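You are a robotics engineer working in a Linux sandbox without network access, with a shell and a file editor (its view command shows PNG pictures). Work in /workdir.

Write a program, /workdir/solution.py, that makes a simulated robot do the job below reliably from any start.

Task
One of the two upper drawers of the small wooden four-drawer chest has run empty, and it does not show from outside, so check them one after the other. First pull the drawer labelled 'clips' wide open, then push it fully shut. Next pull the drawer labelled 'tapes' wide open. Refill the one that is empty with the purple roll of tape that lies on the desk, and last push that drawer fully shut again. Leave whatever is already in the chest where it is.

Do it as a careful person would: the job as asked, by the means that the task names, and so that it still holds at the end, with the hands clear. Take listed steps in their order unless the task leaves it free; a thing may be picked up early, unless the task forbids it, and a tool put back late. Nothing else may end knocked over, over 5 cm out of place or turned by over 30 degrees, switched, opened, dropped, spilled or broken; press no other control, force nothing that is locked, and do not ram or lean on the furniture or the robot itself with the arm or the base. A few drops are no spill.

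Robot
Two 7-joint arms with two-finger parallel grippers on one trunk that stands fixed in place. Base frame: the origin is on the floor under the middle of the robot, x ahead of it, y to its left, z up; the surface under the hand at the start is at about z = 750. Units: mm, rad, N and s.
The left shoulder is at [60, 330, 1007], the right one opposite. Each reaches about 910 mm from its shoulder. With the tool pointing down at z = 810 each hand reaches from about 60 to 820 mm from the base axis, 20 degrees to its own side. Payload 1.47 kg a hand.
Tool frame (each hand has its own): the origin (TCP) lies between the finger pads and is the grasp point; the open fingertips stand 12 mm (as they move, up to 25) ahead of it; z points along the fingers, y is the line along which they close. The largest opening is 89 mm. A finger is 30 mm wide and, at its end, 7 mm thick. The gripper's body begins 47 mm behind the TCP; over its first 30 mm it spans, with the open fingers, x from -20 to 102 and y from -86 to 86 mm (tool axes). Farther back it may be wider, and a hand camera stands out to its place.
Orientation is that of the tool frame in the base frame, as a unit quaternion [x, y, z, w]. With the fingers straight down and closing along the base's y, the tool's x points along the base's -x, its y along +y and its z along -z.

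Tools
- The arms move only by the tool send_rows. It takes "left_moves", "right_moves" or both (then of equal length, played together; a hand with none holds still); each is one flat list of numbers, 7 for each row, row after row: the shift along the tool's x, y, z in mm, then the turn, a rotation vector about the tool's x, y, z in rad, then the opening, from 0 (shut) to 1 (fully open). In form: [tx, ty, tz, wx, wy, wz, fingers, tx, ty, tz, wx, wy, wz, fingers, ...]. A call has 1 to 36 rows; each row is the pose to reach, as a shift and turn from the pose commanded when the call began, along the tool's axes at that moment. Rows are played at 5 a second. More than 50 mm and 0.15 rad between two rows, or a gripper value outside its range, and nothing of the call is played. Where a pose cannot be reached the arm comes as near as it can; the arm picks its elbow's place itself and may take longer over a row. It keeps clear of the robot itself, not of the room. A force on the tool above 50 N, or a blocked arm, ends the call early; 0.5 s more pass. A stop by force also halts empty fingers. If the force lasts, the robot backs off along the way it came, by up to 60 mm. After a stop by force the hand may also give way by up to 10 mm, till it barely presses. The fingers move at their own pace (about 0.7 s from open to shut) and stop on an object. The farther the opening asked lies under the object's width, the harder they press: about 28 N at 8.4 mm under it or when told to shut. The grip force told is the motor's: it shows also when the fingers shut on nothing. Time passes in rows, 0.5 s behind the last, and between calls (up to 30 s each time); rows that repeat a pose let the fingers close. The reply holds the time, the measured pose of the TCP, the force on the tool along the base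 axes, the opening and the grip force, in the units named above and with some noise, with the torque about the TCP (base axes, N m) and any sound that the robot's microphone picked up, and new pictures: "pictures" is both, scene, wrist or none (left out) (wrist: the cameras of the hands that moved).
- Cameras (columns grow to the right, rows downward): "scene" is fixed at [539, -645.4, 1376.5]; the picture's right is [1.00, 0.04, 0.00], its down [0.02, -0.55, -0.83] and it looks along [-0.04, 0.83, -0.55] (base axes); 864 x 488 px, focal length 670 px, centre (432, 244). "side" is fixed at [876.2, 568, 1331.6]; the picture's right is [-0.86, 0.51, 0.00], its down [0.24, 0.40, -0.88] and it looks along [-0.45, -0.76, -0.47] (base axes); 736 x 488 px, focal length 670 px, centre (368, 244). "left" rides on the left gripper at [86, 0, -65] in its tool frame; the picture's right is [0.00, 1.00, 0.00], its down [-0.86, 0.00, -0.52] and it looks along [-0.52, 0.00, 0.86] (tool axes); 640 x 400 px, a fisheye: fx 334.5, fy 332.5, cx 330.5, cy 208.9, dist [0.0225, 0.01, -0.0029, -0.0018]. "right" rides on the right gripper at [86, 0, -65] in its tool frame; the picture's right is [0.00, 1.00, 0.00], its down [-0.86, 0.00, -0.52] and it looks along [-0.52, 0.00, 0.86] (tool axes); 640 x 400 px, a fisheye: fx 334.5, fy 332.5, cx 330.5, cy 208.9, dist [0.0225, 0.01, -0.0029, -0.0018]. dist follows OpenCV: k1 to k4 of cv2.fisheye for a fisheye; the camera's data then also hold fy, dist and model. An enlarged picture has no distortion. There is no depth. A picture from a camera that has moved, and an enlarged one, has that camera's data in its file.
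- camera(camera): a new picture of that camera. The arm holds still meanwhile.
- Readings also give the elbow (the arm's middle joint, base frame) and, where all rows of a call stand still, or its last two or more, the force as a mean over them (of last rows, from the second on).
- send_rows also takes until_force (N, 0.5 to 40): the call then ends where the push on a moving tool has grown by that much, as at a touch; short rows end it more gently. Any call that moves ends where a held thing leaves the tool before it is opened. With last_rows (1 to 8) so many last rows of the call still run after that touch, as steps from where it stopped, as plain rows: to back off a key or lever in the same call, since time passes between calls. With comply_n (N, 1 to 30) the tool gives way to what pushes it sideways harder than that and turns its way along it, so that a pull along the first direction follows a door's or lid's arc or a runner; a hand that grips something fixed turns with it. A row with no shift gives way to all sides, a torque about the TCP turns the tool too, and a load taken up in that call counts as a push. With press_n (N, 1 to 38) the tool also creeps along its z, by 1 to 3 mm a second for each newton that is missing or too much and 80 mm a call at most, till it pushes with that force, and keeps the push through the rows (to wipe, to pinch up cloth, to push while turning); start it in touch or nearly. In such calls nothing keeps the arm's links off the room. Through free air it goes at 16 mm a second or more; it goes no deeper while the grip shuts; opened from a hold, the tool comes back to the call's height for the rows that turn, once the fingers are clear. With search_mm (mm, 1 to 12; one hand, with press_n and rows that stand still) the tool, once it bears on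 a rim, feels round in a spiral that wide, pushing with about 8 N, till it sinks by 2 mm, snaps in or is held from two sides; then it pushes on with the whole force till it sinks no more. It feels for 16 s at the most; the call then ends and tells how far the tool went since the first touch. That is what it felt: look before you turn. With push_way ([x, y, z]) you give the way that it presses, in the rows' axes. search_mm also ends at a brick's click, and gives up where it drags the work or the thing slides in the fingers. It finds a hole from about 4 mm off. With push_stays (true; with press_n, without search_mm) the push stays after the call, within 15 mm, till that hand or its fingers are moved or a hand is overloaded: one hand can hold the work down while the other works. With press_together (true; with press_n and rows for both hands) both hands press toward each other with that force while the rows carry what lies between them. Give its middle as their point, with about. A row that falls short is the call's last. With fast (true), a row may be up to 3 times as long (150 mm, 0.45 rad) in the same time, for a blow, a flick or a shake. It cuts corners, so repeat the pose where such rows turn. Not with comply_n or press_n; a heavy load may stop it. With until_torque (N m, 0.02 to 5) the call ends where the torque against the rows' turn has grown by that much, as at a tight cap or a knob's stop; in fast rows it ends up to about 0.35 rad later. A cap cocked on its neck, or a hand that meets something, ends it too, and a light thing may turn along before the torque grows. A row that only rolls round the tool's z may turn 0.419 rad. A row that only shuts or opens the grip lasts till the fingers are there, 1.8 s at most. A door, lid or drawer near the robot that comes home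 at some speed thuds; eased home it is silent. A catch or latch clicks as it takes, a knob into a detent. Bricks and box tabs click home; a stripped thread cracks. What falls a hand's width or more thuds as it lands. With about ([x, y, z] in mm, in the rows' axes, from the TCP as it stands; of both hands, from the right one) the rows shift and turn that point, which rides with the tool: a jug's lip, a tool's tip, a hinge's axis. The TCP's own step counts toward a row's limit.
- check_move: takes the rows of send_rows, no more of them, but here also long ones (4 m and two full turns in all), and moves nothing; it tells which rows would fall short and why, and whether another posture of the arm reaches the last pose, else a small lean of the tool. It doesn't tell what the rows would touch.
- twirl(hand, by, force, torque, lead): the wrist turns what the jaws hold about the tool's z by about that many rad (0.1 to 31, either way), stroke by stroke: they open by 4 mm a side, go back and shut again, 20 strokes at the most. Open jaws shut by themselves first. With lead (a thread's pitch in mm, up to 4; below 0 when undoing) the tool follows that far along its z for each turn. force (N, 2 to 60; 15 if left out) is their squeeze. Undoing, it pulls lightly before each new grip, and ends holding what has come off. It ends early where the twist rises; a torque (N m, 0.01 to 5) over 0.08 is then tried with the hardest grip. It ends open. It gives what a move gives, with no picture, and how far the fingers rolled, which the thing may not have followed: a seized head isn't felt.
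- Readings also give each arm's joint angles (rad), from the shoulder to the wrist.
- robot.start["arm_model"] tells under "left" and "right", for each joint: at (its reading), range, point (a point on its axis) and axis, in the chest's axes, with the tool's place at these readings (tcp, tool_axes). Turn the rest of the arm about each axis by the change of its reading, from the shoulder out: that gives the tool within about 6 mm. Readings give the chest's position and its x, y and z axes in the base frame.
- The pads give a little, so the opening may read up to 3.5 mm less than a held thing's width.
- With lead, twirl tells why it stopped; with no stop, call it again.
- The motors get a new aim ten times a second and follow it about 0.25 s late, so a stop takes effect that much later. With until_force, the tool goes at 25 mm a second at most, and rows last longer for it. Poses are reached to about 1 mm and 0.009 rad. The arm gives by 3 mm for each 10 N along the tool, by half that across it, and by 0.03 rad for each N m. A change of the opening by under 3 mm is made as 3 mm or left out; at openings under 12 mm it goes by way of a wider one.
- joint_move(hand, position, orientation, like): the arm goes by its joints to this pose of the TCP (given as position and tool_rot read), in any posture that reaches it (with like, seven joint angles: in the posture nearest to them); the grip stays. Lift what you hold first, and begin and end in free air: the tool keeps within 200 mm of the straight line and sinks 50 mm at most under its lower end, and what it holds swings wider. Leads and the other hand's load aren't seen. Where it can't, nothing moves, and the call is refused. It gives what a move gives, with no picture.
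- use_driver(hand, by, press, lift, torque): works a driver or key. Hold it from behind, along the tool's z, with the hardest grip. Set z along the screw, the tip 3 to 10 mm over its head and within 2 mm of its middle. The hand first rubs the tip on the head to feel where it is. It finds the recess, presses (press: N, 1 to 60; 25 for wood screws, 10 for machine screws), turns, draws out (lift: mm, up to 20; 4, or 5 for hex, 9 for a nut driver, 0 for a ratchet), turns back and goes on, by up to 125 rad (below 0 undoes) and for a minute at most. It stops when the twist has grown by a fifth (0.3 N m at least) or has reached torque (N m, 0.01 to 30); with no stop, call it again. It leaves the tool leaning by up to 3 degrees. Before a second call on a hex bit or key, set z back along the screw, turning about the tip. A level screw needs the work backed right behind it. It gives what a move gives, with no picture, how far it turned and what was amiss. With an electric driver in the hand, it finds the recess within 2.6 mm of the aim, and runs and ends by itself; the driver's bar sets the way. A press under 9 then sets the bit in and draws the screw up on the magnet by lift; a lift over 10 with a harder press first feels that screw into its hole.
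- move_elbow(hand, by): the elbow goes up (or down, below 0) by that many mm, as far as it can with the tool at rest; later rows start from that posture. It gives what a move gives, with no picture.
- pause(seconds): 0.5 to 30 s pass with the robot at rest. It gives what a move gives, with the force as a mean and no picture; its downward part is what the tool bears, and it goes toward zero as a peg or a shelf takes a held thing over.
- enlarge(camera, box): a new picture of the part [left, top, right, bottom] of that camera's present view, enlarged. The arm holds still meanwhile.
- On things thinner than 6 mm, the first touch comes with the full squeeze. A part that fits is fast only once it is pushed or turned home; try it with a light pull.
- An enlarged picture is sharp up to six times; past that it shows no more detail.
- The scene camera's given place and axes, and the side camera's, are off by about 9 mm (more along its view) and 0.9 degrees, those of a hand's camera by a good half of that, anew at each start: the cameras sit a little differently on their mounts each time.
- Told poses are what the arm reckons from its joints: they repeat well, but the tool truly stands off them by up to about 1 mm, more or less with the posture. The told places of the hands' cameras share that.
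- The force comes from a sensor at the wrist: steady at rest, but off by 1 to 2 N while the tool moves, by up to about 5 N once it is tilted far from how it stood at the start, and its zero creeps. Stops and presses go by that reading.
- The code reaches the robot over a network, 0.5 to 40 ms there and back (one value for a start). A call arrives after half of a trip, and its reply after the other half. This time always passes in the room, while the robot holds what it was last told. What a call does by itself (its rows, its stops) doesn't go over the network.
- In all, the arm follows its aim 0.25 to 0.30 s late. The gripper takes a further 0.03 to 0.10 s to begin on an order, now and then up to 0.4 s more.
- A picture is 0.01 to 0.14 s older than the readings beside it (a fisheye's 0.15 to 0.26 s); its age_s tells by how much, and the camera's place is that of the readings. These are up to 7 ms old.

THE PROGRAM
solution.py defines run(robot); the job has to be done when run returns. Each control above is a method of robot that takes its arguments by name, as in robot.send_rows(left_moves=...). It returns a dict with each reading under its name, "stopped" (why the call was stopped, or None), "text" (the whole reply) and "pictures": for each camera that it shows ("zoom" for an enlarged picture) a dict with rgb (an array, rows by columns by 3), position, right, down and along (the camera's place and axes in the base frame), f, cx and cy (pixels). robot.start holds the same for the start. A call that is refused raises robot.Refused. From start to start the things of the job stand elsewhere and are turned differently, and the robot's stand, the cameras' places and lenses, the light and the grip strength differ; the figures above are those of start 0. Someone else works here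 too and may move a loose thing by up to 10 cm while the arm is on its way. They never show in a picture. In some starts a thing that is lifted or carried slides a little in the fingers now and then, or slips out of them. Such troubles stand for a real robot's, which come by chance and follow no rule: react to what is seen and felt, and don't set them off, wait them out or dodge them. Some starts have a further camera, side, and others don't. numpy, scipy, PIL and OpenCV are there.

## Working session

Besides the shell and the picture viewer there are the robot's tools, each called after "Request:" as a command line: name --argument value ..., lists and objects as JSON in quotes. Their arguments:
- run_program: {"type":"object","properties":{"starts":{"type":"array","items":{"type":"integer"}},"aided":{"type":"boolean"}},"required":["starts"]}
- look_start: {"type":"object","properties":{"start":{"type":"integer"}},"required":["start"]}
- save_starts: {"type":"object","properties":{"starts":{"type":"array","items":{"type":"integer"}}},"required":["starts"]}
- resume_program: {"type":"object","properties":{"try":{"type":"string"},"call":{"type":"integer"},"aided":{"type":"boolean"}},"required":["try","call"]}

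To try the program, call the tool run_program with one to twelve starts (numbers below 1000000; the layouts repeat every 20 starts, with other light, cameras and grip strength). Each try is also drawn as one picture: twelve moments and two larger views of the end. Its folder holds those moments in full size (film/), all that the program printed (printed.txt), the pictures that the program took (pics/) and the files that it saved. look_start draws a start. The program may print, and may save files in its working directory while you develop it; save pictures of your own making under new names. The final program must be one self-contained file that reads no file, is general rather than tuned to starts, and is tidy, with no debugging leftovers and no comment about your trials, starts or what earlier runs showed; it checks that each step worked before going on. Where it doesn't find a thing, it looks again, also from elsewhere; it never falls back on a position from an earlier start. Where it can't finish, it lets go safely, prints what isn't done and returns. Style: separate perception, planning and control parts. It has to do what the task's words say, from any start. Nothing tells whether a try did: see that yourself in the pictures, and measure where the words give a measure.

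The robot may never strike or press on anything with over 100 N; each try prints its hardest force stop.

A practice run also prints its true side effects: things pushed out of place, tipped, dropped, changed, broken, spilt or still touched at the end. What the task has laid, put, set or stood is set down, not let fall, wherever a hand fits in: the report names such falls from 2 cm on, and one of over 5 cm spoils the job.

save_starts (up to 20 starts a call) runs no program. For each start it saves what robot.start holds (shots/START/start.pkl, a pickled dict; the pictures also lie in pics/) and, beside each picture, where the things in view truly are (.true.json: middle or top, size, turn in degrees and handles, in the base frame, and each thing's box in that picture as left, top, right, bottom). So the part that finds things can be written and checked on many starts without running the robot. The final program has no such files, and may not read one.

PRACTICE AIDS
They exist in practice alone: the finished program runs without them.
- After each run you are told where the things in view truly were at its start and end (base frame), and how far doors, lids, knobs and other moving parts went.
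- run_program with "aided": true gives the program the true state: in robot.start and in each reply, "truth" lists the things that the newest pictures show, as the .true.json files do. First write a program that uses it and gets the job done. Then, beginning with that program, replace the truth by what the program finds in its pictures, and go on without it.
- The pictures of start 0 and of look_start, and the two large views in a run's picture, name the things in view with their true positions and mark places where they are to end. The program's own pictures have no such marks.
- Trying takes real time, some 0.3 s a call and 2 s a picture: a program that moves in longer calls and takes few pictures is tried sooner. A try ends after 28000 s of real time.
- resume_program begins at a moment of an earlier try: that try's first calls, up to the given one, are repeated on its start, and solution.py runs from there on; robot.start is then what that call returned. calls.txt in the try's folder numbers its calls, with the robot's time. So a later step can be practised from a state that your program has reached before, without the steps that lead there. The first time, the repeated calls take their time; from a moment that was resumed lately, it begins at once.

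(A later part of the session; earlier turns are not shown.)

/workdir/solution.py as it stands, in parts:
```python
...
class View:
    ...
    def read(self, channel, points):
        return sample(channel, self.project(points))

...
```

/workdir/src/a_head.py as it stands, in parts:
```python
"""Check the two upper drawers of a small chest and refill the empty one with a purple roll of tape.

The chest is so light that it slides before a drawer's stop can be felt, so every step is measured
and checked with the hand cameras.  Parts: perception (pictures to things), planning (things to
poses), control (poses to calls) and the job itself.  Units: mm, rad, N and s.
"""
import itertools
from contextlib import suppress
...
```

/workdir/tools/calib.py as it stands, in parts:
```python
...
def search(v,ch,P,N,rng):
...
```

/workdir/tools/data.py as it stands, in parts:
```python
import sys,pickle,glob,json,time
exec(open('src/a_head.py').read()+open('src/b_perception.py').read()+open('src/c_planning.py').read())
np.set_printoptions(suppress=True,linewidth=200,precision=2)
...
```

```bash
cd /workdir && cat src/d_control.py src/e_job.py
```

```text
# ----------------------------------------------------------------------------------------------
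# Control
# ----------------------------------------------------------------------------------------------

class Arm:
    """One arm with its gripper and its camera."""

    def __init__(self, robot, side):
        self.robot, self.side = robot, side
        self.readings = start = robot.start
        shoulder = start["arm_model"][side]["point"][0]
        self.shoulder = np.array(start["chest position"]) + np.array(shoulder) @ np.array(start["chest axes"])
        self.sign = np.sign(self.shoulder[1])
        self.pose = self.measured_pose  # as last commanded
        self.opening = self.width  # as last commanded
        self.at_work = False
        self.mount, self.mount_support = np.zeros(6), 0.0

    @property
    def measured_pose(self):
        return Pose(np.array(self.readings[f"{self.side}_position"], float),
                    Rotation.from_quat(self.readings[f"{self.side}_tool_rot"]))

    @property
    def width(self):
        return self.readings[f"{self.side}_gripper_width"]

    @property
    def holds_roll(self):
        return self.holds(2 * ROLL_RADIUS)

    def holds(self, width):
        """Whether the fingers, told to shut, have stopped on something of about this width."""
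        return self.opening == 0.0 and abs(self.width - width) < 4.0

    def _rows(self, poses):
        rows = [[*self.pose.to_local(pose.position), *(self.pose.rotation.inv() * pose.rotation).as_rotvec(),
                 self.opening / FULL_OPENING] for pose in poses]
        return {f"{self.side}_moves": np.ravel(rows).tolist()}

    def _arrived(self, reply, goal):
        self.readings = reply
        distance, angle = separation(self.measured_pose, goal)
        arrived = not reply["stopped"] and distance < 3.0 and angle < 0.03
        self.pose = goal if arrived else self.measured_pose
        return arrived

    def reaches(self, path):
        return "every row is in reach" in self.robot.check_move(**self._rows(path))["text"]

    def move(self, path, speed=200.0, opening=None, **options):
        """Follow the way points in straight lines; returns whether the last one was reached."""
        if opening is not None:
            self.opening = opening
        poses = []
        for start, end in zip([self.pose, *path], path):
            distance, angle = separation(start, end)
            count = int(np.ceil(max(distance / (speed * ROW_TIME), angle / ROW_TURN) - 1e-6))
            poses += [between(start, end, (i + 1) / count) for i in range(count)]
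        poses = poses or [self.pose]
        for first in range(0, len(poses), ROWS_PER_CALL):
            part = poses[first:first + ROWS_PER_CALL]
            if not self._arrived(self.robot.send_rows(**self._rows(part), **options), part[-1]):
                return False
        return True

    def grip(self, opening):
        self.move([self.pose], opening=opening)

    def lower_roll(self, goal):
        """Go down till the goal or a touch; returns whether the roll, still held, is as good as there."""
        if self.holds_roll:
            self.move([goal], until_force=3.0)
        return self.holds_roll and self.pose.position[2] < goal.position[2] + 6.0

    def swing_to(self, goal):
        """Rise to the height of the goal, then go there by the joints, into the usual posture."""
        if self.pose.position[2] < goal.position[2] - 60.0:
            drawn_in = Pose(self.shoulder + 0.8 * (self.pose.position - self.shoulder), self.pose.rotation)
            self.move([self.pose.shifted(40.0 * UP), drawn_in.at_height(goal.position[2])])
        try:
            reply = self.robot.joint_move(hand=self.side, position=goal.position.tolist(),
                                          orientation=goal.rotation.as_quat().tolist(),
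                                          like=np.clip(usual_posture(self.shoulder, goal), -3.0, 3.0).tolist())
        except self.robot.Refused:
            return self.move([goal])
        return self._arrived(reply, goal)

    def travel(self, goal, level, opening):
        """Go through free air, no lower than the level on the way; returns whether the goal was reached."""
        if not (self.at_work and self.reaches(route(self.pose, goal, level))):
            self.at_work = True
            nearer = Pose(self.shoulder + 0.7 * (goal.position - self.shoulder), goal.rotation)
            self.swing_to(nearer.at_height(DESK_HEIGHT + SWING_HEIGHT))
            if not self.reaches(route(self.pose, goal, level)):
                return False
        return self.move(route(self.pose, goal, level), opening=opening)

    def rest(self):
        """Wait to the side, clear of the desk and of the other arm."""
        self.at_work = False
        if separation(self.pose, rest_pose(self.shoulder))[0] > 10.0:
            self.swing_to(rest_pose(self.shoulder))

    def view_of(self, picture):
        """The view in a picture of the present moment; open fingers in it also show how the camera sits."""
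        if self.width > FULL_OPENING - 2.0 and self.mount_support < 0.85:
            mount, support = calibrate_mount(picture, self.measured_pose, self.width)
            if support > max(self.mount_support, 0.5):
                self.mount, self.mount_support = mount, support
        return View(picture, self.mount)

    def look(self):
        """A view from the hand's camera once the arm has come to rest."""
        self.readings = self.robot.pause(seconds=0.5)
        return self.view_of(self.robot.camera(camera=self.side)["pictures"][self.side])

    def look_closer(self, view, points):
        """An enlarged view of the part of the present one that holds these points."""
        pixels = view.project(points)
        box = np.clip([pixels.min(axis=0), pixels.max(axis=0)], 0, view.rgb.shape[1::-1])
        reply = self.robot.enlarge(camera=self.side, box=[int(v) for v in box.ravel()])
        return View(reply["pictures"]["zoom"], self.mount)


# ----------------------------------------------------------------------------------------------
# The job
# ----------------------------------------------------------------------------------------------

LABELS = ("clips", "tapes")
ATTEMPTS = 3
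ROLL_ATTEMPTS = 10


class Job:
    """The steps of the job.  The worker is the arm nearest to the chest."""

    def __init__(self, robot):
        self.robot = robot
        self.arms = [Arm(robot, side) for side in ("left", "right")]
        self.worker = self.chest = None
        self.desk_map = DeskMap()
        self.roll = None  # where it was last seen or let go
        self.held = None  # how it sits in the fingers, in tool axes
        self.columns = {}  # by label
        self.filled = {}  # by label, the share of the floor that is covered
        self.target = None  # the column to refill

    @property
    def level(self):
        return (DESK_HEIGHT if self.chest is None else self.chest.desk) + CLEAR_HEIGHT

    def nearest_arm(self, point):
        return min(self.arms, key=lambda arm: np.linalg.norm(point - arm.shoulder))

    def go(self, arm, goal, opening=FULL_OPENING):
        """Take one hand to the goal, with the other out of its way; returns whether it got there."""
        for other in self.arms:
            if other is not arm:
                other.rest()
        return arm.travel(goal, self.level, opening)

    # Looking

    def overviews(self):
        """New views of the desk: from the fixed cameras, then from several places of each hand."""
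        for arm in self.arms:
            arm.rest()
        for name in ("scene", "side"):
            if name in self.robot.start["pictures"]:
                yield View(self.robot.camera(camera=name)["pictures"][name])
        for arm in self.arms[::-1]:
            for pose in survey_poses(arm.shoulder):
                if self.go(arm, pose):
                    yield arm.look()

    def look_round(self):
        """Map the desk, find the roll roughly, and find the chest with its labels."""
        pictures = self.robot.start["pictures"]
        views = [arm.view_of(pictures[arm.side]) for arm in self.arms]
        for view in views:
            self.desk_map.update(view)
        fixed = [View(pictures[name]) for name in ("scene", "side") if name in pictures]
        roll, score = best_of(search_roll(view, DESK_HEIGHT) for view in views + fixed)
        self.roll = roll if score > LEAST_ROLL_SCORE else None
        first = best_of(search_chest(view, DESK_HEIGHT) for view in views)
        for chest, score in itertools.chain([first], (search_chest(view, DESK_HEIGHT) for view in self.overviews())):
            if score > 0.6:
                self.chest, self.worker = chest, self.nearest_arm(chest.origin)
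                with suppress(Trouble):
                    return self.identify_drawers()
        raise Trouble("no chest with these labels was found")

    def inspect_chest(self, column=None):
        """Measure the chest anew, from the front or from over the open drawer of this column; returns the view."""
        columns = (0, 1) if column is None else (column,)
        misses = 0
        for _ in range(ATTEMPTS + 2):
            pose = front_viewpoint(self.chest) if column is None else inside_viewpoint(self.chest, column)
            self.go(self.worker, pose.shifted(misses * self.chest.frame.rotation.apply([-30, 0, 25])))
            view = self.worker.look()
            chest = find_chest(view, self.chest, columns)
            if chest is None:
                misses += 1
                continue
            shift, self.chest = np.linalg.norm(chest.origin - self.chest.origin), chest
            if shift < 12.0:
                return view
            misses = 0
        raise Trouble("the chest can't be made out")

    def identify_drawers(self):
        view = self.inspect_chest()
        for _ in range(ATTEMPTS):
            fronts = self.chest.frame.to_base(grid([0], [-80, 80], [-10, CHEST_SIZE[2] + 10]))
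            self.columns = read_labels(self.worker.look_closer(view, fronts), self.chest, LABELS)
            if self.columns:
                return
            self.go(self.worker, self.worker.pose.shifted(self.chest.frame.rotation.apply([-25, 10, 0])))
            view = self.worker.look()
        raise Trouble("the labels can't be read")

    def roll_guesses(self):
        if self.roll is not None:
            yield self.roll
        for view in self.overviews():
            roll, score = search_roll(view, self.chest.desk)
            if score > LEAST_ROLL_SCORE:
                yield roll

    def locate_roll(self):
        """Measure the roll and the desk round it from close by; returns the arm that did so, or None."""
        for guess in self.roll_guesses():
            for _ in range(ATTEMPTS):
                reached = within_reach(self.worker.shoulder, guess.centre)
                arm = self.worker if reached else self.nearest_arm(guess.centre)
                if not any(self.go(arm, pose) for pose in roll_viewpoints(guess.centre, arm.shoulder)):
                    break
                view = arm.look()
                roll = find_roll(view, self.chest)
                if roll is None:
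                    break
                if np.linalg.norm(roll.centre - guess.centre) < 45.0:
                    self.roll = roll
                    if roll.lies_flat_on(self.chest.desk):
                        self.desk_map.update(view, roll)
                    return arm
                guess = roll
        return None

    def see_held(self, arm):
        """Measure how the roll sits in the fingers now; returns the view."""
        view = arm.look()
        tool = arm.measured_pose
        seen, support = see_roll_by_fingers(view, self.held.moved_by(tool), tool, arm.width)
        if support > 0.5:
            self.held = seen.seen_from(tool)
        return view

    # Drawers

    def leave_knob(self):
        arm = self.worker
        arm.move([arm.pose.shifted(self.chest.frame.rotation.apply([-18, 0, 6]))], speed=80.0)

    def pull_open(self, column):
        """Pull an upper drawer out to its stop; returns the view into it."""
        arm = self.worker
        for _ in range(ATTEMPTS):
            if not self.go(arm, knob_pose(self.chest, column, KNOB_GRIP_BACK + 25.0), KNOB_OPENING):
                raise Trouble("the knob is out of reach")
            if arm.move([knob_pose(self.chest, column, KNOB_GRIP_BACK)], until_force=5.0):
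                arm.grip(0.0)
                if arm.holds(KNOB_DIAMETER):
                    opened = self.chest.with_pulled(column, DRAWER_TRAVEL)
                    arm.move(glide(arm.pose, knob_pose(opened, column, KNOB_GRIP_BACK + 1.0)))
                arm.grip(KNOB_OPENING)
            self.leave_knob()
            view = self.inspect_chest(column)
            if self.chest.pulled[column] > DRAWER_TRAVEL - 4.0:
                return view
        raise Trouble("the drawer doesn't come wide open")

    def push_shut(self, column):
        """Push an upper drawer home by its knob, with the fingers shut."""
        arm = self.worker
        for attempt in range(ATTEMPTS):
            if not self.go(arm, knob_pose(self.chest, column, KNOB_TOUCH_BACK + 12.0), 0.0):
                raise Trouble("the knob is out of reach")
            shut = self.chest.with_pulled(column, 0.0)
            if arm.move(glide(arm.pose, knob_pose(shut, column, KNOB_TOUCH_BACK + 4.0))):
                arm.move([knob_pose(shut, column, KNOB_TOUCH_BACK - 2.5 - 2.0 * attempt)], speed=4.0)
            self.leave_knob()
            self.inspect_chest()
            if self.chest.pulled[column] < 1.0:
                return
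        raise Trouble("the drawer doesn't shut")

    def check_drawer(self, label):
        column = self.columns[label]
        view = self.pull_open(column)
        self.filled[label] = filled_share(view, self.chest, column)

    # The roll

    def pick_roll(self, arm, grasp):
        """Take the roll, if a last look shows it still there, and lift it a little; returns whether it is held."""
        above = backed_off(grasp.pose, CLEAR_HEIGHT - 25.0)
        near = backed_off(grasp.pose, 15.0 + self.roll.highest - self.roll.lowest)
        if not self.go(arm, above, grasp.opening):
            return False
        if arm.move([near]):
            seen, support = see_roll_by_fingers(arm.look(), self.roll, arm.measured_pose, arm.width)
            shift = (seen.centre - self.roll.centre) * [1, 1, 0]
            pose = grasp.pose.shifted(shift)
            if support > 0.4 and np.linalg.norm(shift) < 6.0 and arm.move([pose], until_force=4.0):
                self.held = self.roll.seen_from(grasp.pose)
                arm.grip(0.0)
                if arm.holds_roll:
                    arm.move([pose.shifted(CARRY_LIFT * UP)], speed=80.0)
                else:
                    arm.grip(grasp.opening)
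        if not arm.holds_roll:
            self.let_go(arm)
        return arm.holds_roll

    def let_go(self, arm):
        """Release the roll, unless it has slipped out before, and rise clear."""
        if arm.holds_roll:
            arm.grip(RELEASE_OPENING)
        if self.held is not None:
            place = self.held.moved_by(arm.pose).centre
            self.roll, self.held = Roll(np.r_[place[:2], self.chest.desk + ROLL_HEIGHT / 2], UP), None
        arm.move([arm.pose.at_height(max(self.level, arm.pose.position[2] + 40.0))], speed=80.0)

    def set_on_desk(self, arm, spot, rotation):
        foot = np.r_[spot[:2], self.chest.desk]
        if arm.holds_roll:
            above = setting_pose(rotation, self.held, foot + CARRY_LIFT * UP)
            arm.move(carry_route(arm.pose, above, self.chest, self.desk_map), speed=120.0)
        if arm.holds_roll:
            self.see_held(arm)
            arm.lower_roll(setting_pose(rotation, self.held, foot))
        self.let_go(arm)

    def set_in_drawer(self, delivery):
        """Lower the held roll to the open drawer's floor; returns whether it got there."""
        arm = self.worker
        beside, over, at_rim, _ = entry_route(self.chest, self.target, self.held, delivery)
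        arm.move([*carry_route(arm.pose, beside, self.chest, self.desk_map), over, at_rim], speed=120.0)
        for _ in range(ATTEMPTS):
            if not (arm.holds_roll and still_stands(self.see_held(arm), self.chest)):
                break
            _, _, at_rim, inside = entry_route(self.chest, self.target, self.held, delivery)
            if arm.move([at_rim]) and arm.lower_roll(inside):
                return True
            arm.move([at_rim], speed=60.0)
        return False

    def deliver(self):
        """Try to take the roll from the desk into the open drawer; returns whether there was a way to try."""
        arm = self.worker
        for delivery in plan_deliveries(self.roll, self.chest, self.target, self.desk_map, arm.shoulder):
            pose = delivery.grasp.pose
            entry = entry_route(self.chest, self.target, self.roll.seen_from(pose), delivery)
            if not arm.reaches([*route(arm.pose, pose, self.level), pose.at_height(self.level), *entry]):
                continue
            if self.pick_roll(arm, delivery.grasp):
                if self.set_in_drawer(delivery):
                    self.let_go(arm)
                else:
                    self.set_on_desk(arm, self.roll.centre, pose.rotation)
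                self.roll = find_roll(self.inspect_chest(self.target), self.chest) or self.roll
            return True
        return False

    def move_roll(self, arm):
        """Try to lay the roll flat where the worker can take it; returns whether there was a way to try."""
        for grasp, spot, parked in plan_moves(self.roll, self.chest, self.desk_map, arm.shoulder, self.worker.shoulder):
            if arm.reaches(route(arm.pose, grasp.pose, self.level) + route(grasp.pose, parked, self.level)):
                if self.pick_roll(arm, grasp):
                    self.set_on_desk(arm, spot, parked.rotation)
                return True
        return False

    def roll_is_handy(self):
        return self.roll is not None and is_handy(self.roll, self.chest, self.worker.shoulder, 10.0)

    def clear_the_way(self):
        """Move the roll aside if it lies out of the worker's reach or where an open drawer would cover it."""
        if self.roll_is_handy():
            return
        for _ in range(ATTEMPTS + 1):
            arm = self.locate_roll()
            if arm is None or self.roll_is_handy() or not self.move_roll(arm):
                break
        self.inspect_chest()

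    def uncover_roll(self):
        """Shut the empty drawer for a while, as it hides the roll or keeps the hand from it."""
        if filled_share(self.inspect_chest(self.target), self.chest, self.target) > EMPTY_SHARE:
            raise Trouble("the roll is caught in the drawer")
        self.push_shut(self.target)
        arm = self.locate_roll()
        if arm is None or not self.move_roll(arm):
            raise Trouble("the purple roll can't be found or reached")
        self.clear_the_way()
        self.inspect_chest()
        self.pull_open(self.target)

    def choose_drawer(self):
        """Settle which drawer is the empty one, and leave that one open."""
        first, second = LABELS
        label = second if self.filled[second] < max(self.filled[first], EMPTY_SHARE) else first
        if self.filled[label] > 2 * EMPTY_SHARE:
            raise Trouble("neither drawer looks empty")
        self.target = self.columns[label]
        if label == first:
            self.push_shut(self.columns[second])
            self.pull_open(self.target)

    def refill(self):
        for _ in range(ROLL_ATTEMPTS):
            arm = self.locate_roll()
            if arm is None:
                self.uncover_roll()
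            elif not self.chest.holds(self.target, self.roll):
                if not (arm is self.worker and self.deliver() or self.move_roll(arm)):
                    self.uncover_roll()
            if self.chest.holds(self.target, self.roll):
                return
        raise Trouble("the roll doesn't get into the drawer")

    def withdraw(self):
        """Let go of whatever is held, the roll only once it is down, and take both hands clear."""
        for arm in self.arms:
            with suppress(self.robot.Refused):
                if arm.holds_roll:
                    self.set_on_desk(arm, self.roll.centre, arm.pose.rotation)
                elif arm.holds(KNOB_DIAMETER):
                    arm.grip(KNOB_OPENING)
                    self.leave_knob()
                arm.rest()


def run(robot):
    job = Job(robot)
    steps = [
        ("find the chest", job.look_round),
        ("clear the way of the drawers", job.clear_the_way),
        ("pull 'clips' open", lambda: job.check_drawer("clips")),
        ("push 'clips' shut", lambda: job.push_shut(job.columns["clips"])),
        ("pull 'tapes' open", lambda: job.check_drawer("tapes")),
        ("tell which drawer is empty", job.choose_drawer),
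        ("put the roll into it", job.refill),
        ("push that drawer shut", lambda: job.push_shut(job.target)),
    ]
    for number, (_, step) in enumerate(steps):
        try:
            step()
        except Exception as trouble:  # whatever stops the job, the hands must still let go safely
            print(f"Stopped: {trouble}. Not done: {'; '.join(name for name, _ in steps[number:])}.")
            break
    else:
        print("Done.")
    job.withdraw()
```

```bash
cd /workdir && ls runs/016_start10 runs/016_start10/pics | head -80; sed -n 85,104p runs/016_start10/calls.txt | cut -c1-260; cat src/y_rare.py src/z_dev.py
```

```text
runs/016_start10:
calls.txt
film
film.png
log.pkl
pics
printed.txt
solution.py
trace.txt

runs/016_start10/pics:
000_left.json
000_left.png
000_right.json
000_right.png
000_scene.json
000_scene.png
000_side.json
000_side.png
007_right.json
007_right.png
008_zoom.json
008_zoom.png
021_right.json
021_right.png
033_right.json
033_right.png
046_right.json
046_right.png
057_right.json
057_right.png
070_right.json
070_right.png
075_right.json
075_right.png
082_right.json
082_right.png
088_right.json
088_right.png
092_right.json
092_right.png
099_right.json
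099_right.png
107_right.json
107_right.png
113_right.json
113_right.png
118_right.json
118_right.png
125_right.json
125_right.png
133_right.json
133_right.png
138_right.json
138_right.png
145_right.json
145_right.png
152_right.json
152_right.png
157_right.json
157_right.png
163_right.json
163_right.png
170_right.json
170_right.png
177_right.json
177_right.png
182_right.json
182_right.png
188_right.json
188_right.png
195_right.json
195_right.png
201_right.json
201_right.png
206_right.json
206_right.png
213_right.json
213_right.png
220_right.json
85 104.9 s send_rows
86 106.0 s send_rows
87 110.2 s send_rows
88 111.2 s pause
89 111.2 s camera
90 112.0 s send_rows
91 114.2 s send_rows
92 115.3 s send_rows
93 116.3 s pause
94 116.3 s camera
95 117.2 s send_rows
96 119.3 s send_rows
97 120.5 s send_rows
98 121.5 s pause
99 121.5 s camera
100 122.3 s send_rows
101 124.4 s send_rows
102 125.6 s send_rows
103 129.3 s send_rows
104 130.3 s pause


def _mode(job):
    t = [t for t in job.robot.start["truth"] if t["name"].startswith("plum")][0]["centre"]
    return {445: "swap", 464: "raise_roll", 381: "raise_knob", 419: "right", 429: "hidden"}[round(t[0])]
_id, _in, _cd, _lr = Job.identify_drawers, Job.set_in_drawer, Job.choose_drawer, Job.look_round
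def _identify(self):
    _id(self)
    if _mode(self) == "swap": self.columns = {k: 1 - v for k, v in self.columns.items()}
def _set(self, delivery):
    if _mode(self) == "raise_roll": raise ValueError("test")
    return _in(self, delivery)
def _choose(self):
    if _mode(self) == "right": self.filled = {"clips": 0.0, "tapes": 0.2}
    _cd(self)
_glide, _search = glide, search_chest
def _look(self):
    global glide, search_chest
    glide, search_chest = _glide, _search
    if _mode(self) == "raise_knob":
        def glide(*a): raise Trouble("test")
    if _mode(self) == "hidden":
        n = [0]
        def search_chest(*a):
            n[0] += 1
            return (None, 0.0) if n[0] <= 4 else _search(*a)
    _lr(self)
    if _mode(self) == "hidden": self.roll = Roll(np.array([520.0, -330.0, 757.5]), UP)
Job.identify_drawers, Job.set_in_drawer, Job.choose_drawer, Job.look_round = _identify, _set, _choose, _look


# ---- development wrapper ----
import pickle as _pickle, traceback as _tb, sys as _sys
np.set_printoptions(suppress=True, precision=1, linewidth=200)
_LOG, _LINES = [], []
_real_run = run
def _say(*a): _LINES.append(" ".join(str(x) for x in a))
def _fmt(x):
    if isinstance(x, Chest): return f"Chest{x.origin} yaw{np.degrees(x.yaw):.1f} {np.array(x.pulled)}"
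    if isinstance(x, Roll): return f"Roll{x.centre} tilt{np.degrees(x.tilt):.0f}"
    if isinstance(x, tuple): return " ".join(map(_fmt, x))
    if isinstance(x, float): return f"{x:.2f}"
    if isinstance(x, (View, DeskMap, Arm, Pose)): return type(x).__name__
    return str(x)
def _wrap(owner, name):
    f = owner[name] if isinstance(owner, dict) else getattr(owner, name)
    def g(*a, **k):
        if not isinstance(owner, dict): _say(">", name)
        out = f(*a, **k)
        if out is not None: _say("  =", name, _fmt(out))
        _LOG.append(("fn", name, [x for x in a if isinstance(x, (int, float))], _fmt(out)))
        return out
    if isinstance(owner, dict): owner[name] = g
    else: setattr(owner, name, g)
for _n in "calibrate_mount search_chest refine_chest read_labels filled_share search_roll refine_roll match_roll find_roll still_stands".split(): _wrap(globals(), _n)
for _n in [n for n, v in vars(Job).items() if callable(v) and n not in ("__init__", "go", "nearest_arm", "overviews", "roll_guesses", "leave_knob", "roll_is_handy")]: _wrap(Job, _n)
class _Proxy:
    def __init__(s, robot): s._r = robot; s.start = robot.start; s.Refused = robot.Refused; s.n = 0; _LOG.append(("start", {}, dict(robot.start)))
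    def __getattr__(s, name):
        def f(**k):
            s.n += 1
            r = getattr(s._r, name)(**k)
            _LOG.append((name, k, dict(r)))
            if name in ("send_rows", "joint_move"):
                h = k.get("hand") or ("left" if "left_moves" in k else "right")
                _say(f"    #{s.n} t{r['time']:.1f} {name[:4]} {h[0]}", np.array(r[h + "_position"]), "w", r[h + "_gripper_width"], "F", np.array(r[h + "_ft_force"]),
                     np.array(r[h + "_joint angles"]), r["stopped"] or "", *[l for l in r["text"].split("\n") if "hear" in l])
            elif name == "check_move" and "every row is" not in r["text"]: _say(f"    #{s.n} check", r["text"][:200].replace("\n", " "))
            elif name in ("camera", "enlarge"):
                _say(f"    #{s.n} {name}", k.get("camera"), [(t["name"][:6], t.get("now", t.get("tilt")), t["centre"]) for t in r.get("truth", []) if t["name"][:6] in ("'tapes", "'clips", "small ", "plum w") and "centre" in t])
            return r
        return f
def run(robot):
    try: _real_run(_Proxy(robot))
    except Exception: _say(_tb.format_exc()); print(_tb.format_exc()[-900:])
    finally:
        open("trace.txt", "w").write("\n".join(_LINES))
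        _pickle.dump(_LOG, open("log.pkl", "wb"))
```

```bash
cd /workdir && grep -n -A22 "> set_in_drawer" runs/016_start10/trace.txt | head -50 | cut -c1-250
```

```text
138:> set_in_drawer
139-    #87 t110.2 send r [615.6 -90.1 879.3] w 42.3 F [0.3 0.3 0. ] [ 0.7  0.6 -0.3  1.6  0.2  1.1 -1.3] 
140-> see_held
141-    #89 camera right [("'clips", 90.0, [617.0, -90.0, 817.0]), ("'tapes", 0.0, [707.0, -21.0, 817.0]), ('plum w', 0, [615.0, -91.0, 859.0]), ('small ', 0, [716.0, -55.0, 799.0])]
142-  = refine_roll Roll[615.7 -90.9 857.5] tilt0 0.97
143-  = see_held View
144-  = refine_chest Chest[656.9 -56.2 749.2] yaw0.3 [90.9  0.3] 0.82
145-  = still_stands True
146-    #90 t112.0 send r [615.7 -89.3 880.4] w 42.3 F [ 0.1  0.1 -0.1] [ 0.7  0.6 -0.3  1.6  0.2  1.1 -1.3] 
147-    #91 t114.2 send r [615.  -89.8 847.9] w 42.3 F [0.4 0.  0.4] [ 0.7  0.6 -0.3  1.6  0.2  1.  -1.3] stopped in row 2 (right hand): the force on the tool changed by as much as was asked; the commanded pose now lies on the row's line, as far alon
148-    #92 t115.3 send r [615.3 -89.9 879.3] w 42.3 F [ 0.1  0.2 -0.4] [ 0.7  0.6 -0.3  1.6  0.2  1.1 -1.3] 
149-> see_held
150-    #94 camera right [("'clips", 89.1, [618.0, -90.0, 817.0]), ("'tapes", 0.0, [707.0, -21.0, 817.0]), ('plum w', 0, [615.0, -90.0, 859.0]), ('small ', 0, [716.0, -55.0, 799.0])]
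151-  = refine_roll Roll[615.7 -90.5 858.1] tilt0 0.96
152-  = see_held View
153-  = refine_chest Chest[657.3 -56.9 748.4] yaw0.4 [90.9  0.3] 0.74
154-  = still_stands True
155-    #95 t117.2 send r [615.4 -89.7 879.5] w 42.3 F [ 0.1  0.1 -0.4] [ 0.7  0.6 -0.3  1.6  0.2  1.1 -1.3] 
156-    #96 t119.3 send r [614.8 -90.1 848.2] w 42.3 F [0.1 0.  0.3] [ 0.7  0.6 -0.3  1.6  0.2  1.  -1.3] stopped in row 2 (right hand): the force on the tool changed by as much as was asked; the commanded pose now lies on the row's line, as far alon
157-    #97 t120.5 send r [615.5 -89.4 879.7] w 42.3 F [ 0.1  0.2 -0.3] [ 0.6  0.6 -0.3  1.6  0.2  1.1 -1.3] 
158-> see_held
159-    #99 camera right [("'clips", 88.2, [619.0, -90.0, 817.0]), ("'tapes", 0.0, [707.0, -21.0, 817.0]), ('plum w', 0, [615.0, -90.0, 859.0]), ('small ', 0, [716.0, -55.0, 799.0])]
160-  = refine_roll Roll[615.4 -90.  857.5] tilt0 0.95
--
213:> set_in_drawer
214-    #126 t158.2 send r [618.2 -91.9 878.8] w 42.3 F [0.  0.  0.1] [ 0.6  0.5 -0.2  1.6  0.1  1.  -1.2] 
215-> see_held
216-    #128 camera right [("'clips", 87.2, [620.0, -90.0, 817.0]), ("'tapes", 0.0, [707.0, -21.0, 817.0]), ('plum w', 0, [618.0, -92.0, 859.0]), ('small ', 0, [716.0, -55.0, 799.0])]
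217-  = refine_roll Roll[618.3 -92.1 858.1] tilt0 0.98
218-  = see_held View
219-  = refine_chest Chest[656.9 -56.3 749. ] yaw0.2 [88.   0.3] 0.80
220-  = still_stands True
221-    #129 t160.1 send r [618.  -90.4 878.9] w 42.3 F [-0.1  0.  -0.1] [ 0.6  0.5 -0.2  1.6  0.1  1.  -1.2] 
222-    #130 t162.3 send r [618.3 -90.6 847. ] w 42.3 F [ 0.1 -0.2  0.4] [ 0.6  0.6 -0.2  1.6  0.1  1.  -1.3] stopped in row 2 (right hand): the force on the tool changed by as much as was asked; the commanded pose now lies on the row's line, as far 
223-    #131 t163.4 send r [617.8 -90.4 879.7] w 42.3 F [-0.1  0.3  0.1] [ 0.6  0.6 -0.2  1.6  0.1  1.1 -1.2] 
224-> see_held
225-    #133 camera right [("'clips", 85.4, [622.0, -90.0, 817.0]), ("'tapes", 0.0, [707.0, -21.0, 817.0]), ('plum w', 0, [618.0, -91.0, 860.0]), ('small ', 0, [716.0, -55.0, 799.0])]
226-  = refine_roll Roll[617.6 -91.1 858.4] tilt0 0.98
227-  = see_held View
228-  = refine_chest Chest[657.4 -57.2 746.8] yaw0.3 [88.   0.3] 0.69
229-  = still_stands True
230-    #134 t165.2 send r [617.8 -90.3 879.5] w 42.3 F [-0.1  0.1 -0.3] [ 0.6  0.6 -0.2  1.6  0.1  1.1 -1.2] 
231-    #135 t167.4 send r [617.5 -90.2 847.3] w 42.3 F [ 0.1 -0.2  0.7] [ 0.6  0.6 -0.2  1.6  0.1  1.  -1.2] stopped in row 2 (right hand): the force on the tool changed by as much as was asked; the commanded pose now lies on the row's line, as far 
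232-    #136 t168.6 send r [618.5 -89.8 878.5] w 42.3 F [ 0.1  0.1 -0.8] [ 0.6  0.6 -0.2  1.5  0.1  1.1 -1.2] 
233-> see_held
234-    #138 camera right [("'clips", 84.4, [623.0, -90.0, 817.0]), ("'tapes", 0.0, [707.0, -21.0, 817.0]), ('plum w', 0, [618.0, -90.0, 859.0]), ('small ', 0, [716.0, -55.0, 799.0])]
235-  = refine_roll Roll[618.8 -90.3 857.8] tilt1 0.98
--
288:> set_in_drawer
289-    #165 t206.2 send r [622.1 -90.7 878.5] w 42.8 F [ 0.3  0.1 -0.2] [ 0.5  0.6 -0.1  1.5  0.   1.  -1.2] 
```

View /workdir/runs/016_start10/pics/088_right.png

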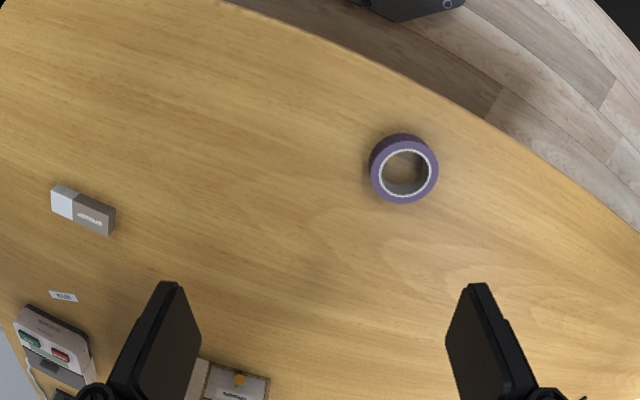

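View /workdir/runs/016_start10/pics/107_right.png

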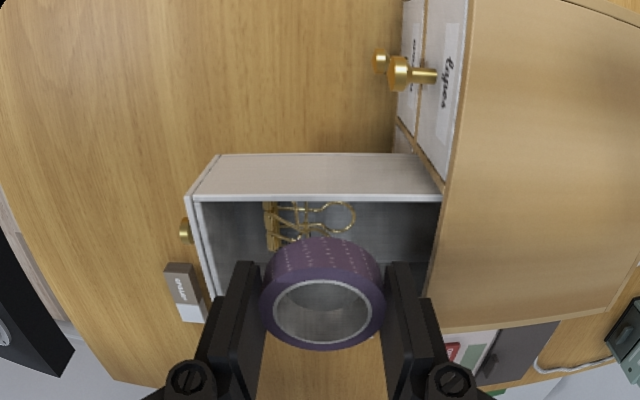

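```bash
cd /workdir && sed -n 100,140p runs/016_start10/trace.txt | cut -c1-260; grep -n -A10 "> set_in_drawer" runs/015_start*/trace.txt | grep "#" | grep send | cut -c1-200 | head -30
```

```text
    #68 camera right [("'clips", 90.0, [617.0, -90.0, 817.0]), ("'tapes", 0.0, [707.0, -21.0, 817.0]), ('plum w', 0, [371.0, 13.0, 758.0]), ('small ', 0, [716.0, -55.0, 799.0])]
  = refine_roll Roll[427.2  -7.8 752.9] tilt1 0.02
> let_go
    #69 t88.3 send r [420.1 -19.8 884.7] w 66.5 F [0.3 0.2 0. ] [ 0.9  0.1 -0.2  2.1  0.   0.9 -1.3] 
  = pick_roll False
  = deliver True
> locate_roll
    #71 t91.2 send r [391.1 -32.  888.2] w 88.8 F [ 0.2  0.  -0.2] [ 0.8  0.  -0.1  2.3  0.   0.9 -2.8] 
    #73 camera right [("'clips", 90.0, [617.0, -90.0, 817.0]), ("'tapes", 0.0, [707.0, -21.0, 817.0]), ('plum w', 0, [371.0, 13.0, 758.0]), ('small ', 0, [716.0, -55.0, 799.0])]
  = search_roll Roll[372.   14.  757.1] tilt0 0.76
  = search_roll Roll[352.   -4.  812.1] tilt0 0.25
  = search_roll Roll[ 534.  -170.   849.7] tilt0 0.15
  = match_roll Roll[372.   12.  757.1] tilt0 0.76
  = match_roll Roll[343.6  -9.7 824.4] tilt42 0.26
  = match_roll Roll[345.  -33.1 864.3] tilt58 0.17
  = refine_roll Roll[371.5  12.  758.4] tilt1 1.00
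  = find_roll Roll[371.9  12.5 757.1] tilt0
    #75 t94.4 send r [345.3  -3.3 887.8] w 88.8 F [0.3 0.3 0.1] [ 0.9 -0.  -0.   2.3 -0.   0.8 -2.8] 
    #77 camera right [("'clips", 90.0, [617.0, -90.0, 817.0]), ("'tapes", 0.0, [707.0, -21.0, 817.0]), ('plum w', 0, [371.0, 13.0, 758.0]), ('small ', 0, [716.0, -55.0, 799.0])]
  = search_roll Roll[372.   12.  757.1] tilt0 0.75
  = search_roll Roll[340.    2.  812.1] tilt0 0.28
  = search_roll Roll[ 550.  -152.   849.7] tilt0 0.16
  = match_roll Roll[372.   12.  757.1] tilt0 0.78
  = match_roll Roll[335.8   0.7 824.4] tilt42 0.28
  = match_roll Roll[313.4 -15.4 864.3] tilt58 0.17
  = refine_roll Roll[370.7  11.7 759.8] tilt1 1.00
  = find_roll Roll[372.2  12.6 757.1] tilt0
  = locate_roll Arm
> deliver
> pick_roll
    #80 t99.3 send r [372.1  12.6 887.3] w 66.0 F [-0.1 -0.1 -0.2] [ 0.9  0.1 -0.   2.2  0.   0.9 -1.6] 
    #81 t100.4 send r [372.2  12.  807.9] w 66.0 F [ 0.3  0.2 -0.1] [ 1.   0.2 -0.1  2.3  0.   0.7 -1.6] 
    #83 camera right [("'clips", 90.0, [617.0, -90.0, 817.0]), ("'tapes", 0.0, [707.0, -21.0, 817.0]), ('plum w', 0, [371.0, 13.0, 758.0]), ('small ', 0, [716.0, -55.0, 799.0])]
  = refine_roll Roll[370.5  13.3 758.7] tilt5 0.79
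    #84 t103.2 send r [370.6  13.1 778.3] w 66.0 F [ 0.1  0.3 -0.2] [ 1.   0.3 -0.1  2.3  0.1  0.6 -1.6] 
    #85 t104.9 send r [370.6  13.  778.3] w 42.3 F [0.2 0.2 0. ] [ 1.   0.3 -0.1  2.3  0.1  0.6 -1.6] 
    #86 t106.0 send r [370.8  13.5 812.5] w 42.3 F [-0.1  0.3 -0.2] [ 1.   0.2 -0.1  2.3  0.   0.7 -1.6] 
  = pick_roll True
> set_in_drawer
    #87 t110.2 send r [615.6 -90.1 879.3] w 42.3 F [0.3 0.3 0. ] [ 0.7  0.6 -0.3  1.6  0.2  1.1 -1.3] 
> see_held
runs/015_start203/trace.txt-136-    #79 t102.7 send r [611.3 -23.  879.4] w 42.4 F [-0.2 -0.4  0. ] [ 0.8  0.7 -0.4  1.4  0.3  1.1 -1.2] 
runs/015_start203/trace.txt-143-    #82 t104.6 send r [612.6 -23.3 880.4] w 42.4 F [-0.1  0.  -0.1] [ 0.8  0.7 -0.4  1.4  0.3  1.1 -1.2] 
runs/015_start203/trace.txt-144-    #83 t107.0 send r [612.2 -23.  835.2] w 42.4 F [-0.1 -0.1  0.2] [ 0.8  0.7 -0.4  1.5  0.3  1.  -1.2] 
runs/015_start204/trace.txt-141-    #81 t113.5 send r [658.8 -73.7 878. ] w 42.7 F [ 0.   0.5 -0.1] [ 0.8  0.8 -0.6  1.3  0.4  1.2 -1.4] 
runs/015_start204/trace.txt-148-    #84 t115.4 send r [659.2 -72.3 878.2] w 42.7 F [0.  0.6 0.1] [ 0.8  0.8 -0.6  1.3  0.4  1.2 -1.4] 
runs/015_start204/trace.txt-149-    #85 t117.7 send r [658.8 -72.4 833.8] w 42.7 F [-0.2  0.3  0.1] [ 0.8  0.8 -0.6  1.3  0.5  1.1 -1.4] 
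runs/015_start206/trace.txt-86-    #52 t72.1 send r [661.6 -22.  879.6] w 42.4 F [-0.5  0.  -0.5] [ 0.7  0.9 -0.5  1.1  0.4  1.3 -1.3] 
runs/015_start206/trace.txt-93-    #55 t74.1 send r [662.6 -21.1 880.6] w 42.4 F [-0.5  0.  -0.3] [ 0.7  0.9 -0.5  1.1  0.4  1.3 -1.3] 
runs/015_start206/trace.txt-94-    #56 t76.4 send r [662.2 -21.2 836.3] w 42.4 F [-0.3 -0.2 -0.5] [ 0.7  0.9 -0.5  1.1  0.4  1.2 -1.3] 
runs/015_start208/trace.txt-118-    #67 t86.0 send r [609.6 -72.2 880.1] w 42.4 F [-0.1  0.1 -0.4] [ 0.8  0.6 -0.5  1.5  0.3  1.1 -1.3] 
runs/015_start208/trace.txt-125-    #70 t88.0 send r [609.8 -69.9 881.3] w 42.4 F [-0.2 -0.1 -0.3] [ 0.8  0.6 -0.5  1.5  0.3  1.1 -1.3] 
runs/015_start208/trace.txt-126-    #71 t90.4 send r [609.9 -70.9 836.4] w 42.4 F [-0.2 -0.4  0. ] [ 0.8  0.7 -0.5  1.6  0.4  1.  -1.4] 
runs/015_start209/trace.txt-142-    #85 t113.6 send r [610.6 -73.5 880.2] w 42.7 F [-0.4 -0.4 -0.2] [ 1.   0.7 -0.8  1.5  0.5  1.1 -1.4] 
runs/015_start209/trace.txt-149-    #88 t115.5 send r [609.2 -72.1 880.3] w 42.7 F [-0.4 -0.6 -0.2] [ 1.   0.7 -0.8  1.5  0.5  1.1 -1.4] 
runs/015_start209/trace.txt-150-    #89 t117.8 send r [609.6 -72.4 834.8] w 42.7 F [-0.2 -0.5 -0.5] [ 1.   0.7 -0.7  1.6  0.5  1.  -1.5] 
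runs/015_start211/trace.txt-142-    #85 t120.4 send r [660.9 -72.8 880.3] w 42.4 F [ 0.   0.2 -0.1] [ 0.8  0.8 -0.6  1.2  0.4  1.2 -1.4] 
runs/015_start211/trace.txt-149-    #88 t122.3 send r [662.2 -71.7 880.8] w 42.4 F [ 0.   0.1 -0.1] [ 0.8  0.8 -0.6  1.2  0.4  1.2 -1.4] 
runs/015_start211/trace.txt-150-    #89 t124.7 send r [661.7 -71.4 836.8] w 42.4 F [-0.1  0.2  0.2] [ 0.8  0.8 -0.5  1.3  0.4  1.1 -1.4] 
runs/015_start214/trace.txt-136-    #79 t100.2 send r [660.4 -72.9 879.7] w 42.0 F [ 0.  -0.1  0. ] [ 0.7  0.8 -0.5  1.3  0.4  1.2 -1.4] 
runs/015_start214/trace.txt-143-    #82 t102.1 send r [659.8 -71.8 880.7] w 42.0 F [ 0.1  0.1 -0.1] [ 0.7  0.8 -0.5  1.3  0.4  1.2 -1.4] 
runs/015_start214/trace.txt-144-    #83 t104.4 send r [659.6 -71.9 836.4] w 42.4 F [ 0.  -0.1 -0.1] [ 0.7  0.8 -0.5  1.3  0.4  1.1 -1.4] 
runs/015_start216/trace.txt-142-    #85 t115.9 send r [ 709.2 -121.6  879.2] w 42.9 F [-0.3  0.   0.1] [ 0.5  0.9 -0.3  1.   0.3  1.3 -1.4] 
runs/015_start216/trace.txt-149-    #88 t117.8 send r [ 710.7 -119.7  881.4] w 42.9 F [-0.2  0.1 -0.3] [ 0.5  0.9 -0.3  1.   0.3  1.3 -1.4] 
runs/015_start216/trace.txt-150-    #89 t120.1 send r [ 710.3 -119.4  836.4] w 42.9 F [-0.1 -0.1  0.2] [ 0.5  0.9 -0.3  1.1  0.3  1.2 -1.4] 
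runs/015_start217/trace.txt-86-    #52 t70.7 send r [660.2 -74.6 879.3] w 42.7 F [-0.3 -0.1  0.6] [ 0.8  0.8 -0.6  1.3  0.4  1.2 -1.4] 
runs/015_start217/trace.txt-93-    #55 t72.6 send r [661. -75. 880.] w 42.7 F [0.2 0.1 0.2] [ 0.8  0.8 -0.6  1.3  0.4  1.2 -1.4] 
runs/015_start217/trace.txt-94-    #56 t75.0 send r [661.  -74.6 834.9] w 42.5 F [0.3 0.2 0.3] [ 0.8  0.8 -0.6  1.3  0.4  1.1 -1.4] 
runs/015_start218/trace.txt-145-    #88 t117.8 send r [708.1 -21.2 881.2] w 42.8 F [0.  0.2 0.3] [ 0.7  1.  -0.5  0.8  0.4  1.3 -1.3] 
runs/015_start218/trace.txt-152-    #91 t119.7 send r [709.  -20.8 882.6] w 42.8 F [0.4 0.1 0.2] [ 0.7  1.  -0.5  0.8  0.4  1.3 -1.3] 
runs/015_start218/trace.txt-153-    #92 t122.2 send r [708.4 -20.7 837.3] w 42.8 F [0.5 0.2 0.2] [ 0.7  1.1 -0.5  0.9  0.5  1.2 -1.3] 
```

```bash
cd /workdir && python3 - <<'E'
import re
p='src/a_head.py'
s=open(p).read()
old=s[:s.index('import itertools')]
new='''"""Check the two upper drawers of a small chest and refill the empty one with a purple roll of tape.

A light chest may slide and a loose roll may be moved or slip, so every step is measured anew and
checked with the hand cameras.  Parts: perception (pictures to things), planning (things to poses),
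control (poses to calls) and the job itself.  Units: mm, rad, N and s.
"""
'''
open(p,'w').write(s.replace(old,new))
E
./mk.sh final && cat mk.sh && python3 - <<'E'
import ast,re,collections
src=open('/workdir/solution.py').read()
L=src.split('\n')
print(len(L),'lines; long:',[(i+1,len(l)) for i,l in enumerate(L) if len(l)>120], 'trailing ws',[i+1 for i,l in enumerate(L) if l!=l.rstrip()])
t=ast.parse(src)
words=collections.Counter(re.findall(r'[A-Za-z_][A-Za-z_0-9]*',src))
defs=set()
for n in ast.walk(t):
    if isinstance(n,(ast.FunctionDef,ast.ClassDef)): defs.add(n.name)
    if isinstance(n,ast.Name) and isinstance(n.ctx,ast.Store): defs.add(n.id)
    if isinstance(n,ast.arg): defs.add(n.arg)
    if isinstance(n,ast.alias): defs.add((n.asname or n.name))
    if isinstance(n,ast.Attribute) and isinstance(n.ctx,ast.Store): defs.add(n.attr)
print('used once:',[d for d in defs if words[d]<2])
# unused locals
for f in ast.walk(t):
    if isinstance(f,ast.FunctionDef):
        st={n.id for n in ast.walk(f) if isinstance(n,ast.Name) and isinstance(n.ctx,ast.Store)}|{a.arg for a in f.args.args}
        ld={n.id for n in ast.walk(f) if isinstance(n,ast.Name) and isinstance(n.ctx,ast.Load)}
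        u=st-ld-{'_','self'}
        if u: print(f.name,u)
for i,l in enumerate(L):
    if l.startswith('# ---') and not L[i-1].startswith('#'): print(i+1,[L[i-3][:30],L[i-2],L[i-1]])
print([ (i+1,l) for i,l in enumerate(L) if re.search(r'truth|open\(|pickle|trial\b.*#|debug',l) and 'pull_open' not in l])
print(repr(src[-60:]))
E
```

```text
1396 solution.py
#!/bin/bash
cd /workdir
if [ "$1" = final ]; then cat src/[a-e]_*.py > solution.py; else cat src/[a-e]_*.py src/z_dev.py > solution.py; fi
python3 -c "import ast;ast.parse(open('solution.py').read())" && python3 -m pyflakes solution.py 2>/dev/null; wc -l solution.py
1397 lines; long: [] trailing ws []
used once: ['run']
206 ['        return Roll(frame.to_l', '', '']
673 ['        return sample(self.dis', '', '']
931 ['    return [low[-1], goal]', '', '']
1056 ['        return View(reply["pic', '', '']
[]
'  break\n    else:\n        print("Done.")\n    job.withdraw()\n'
```

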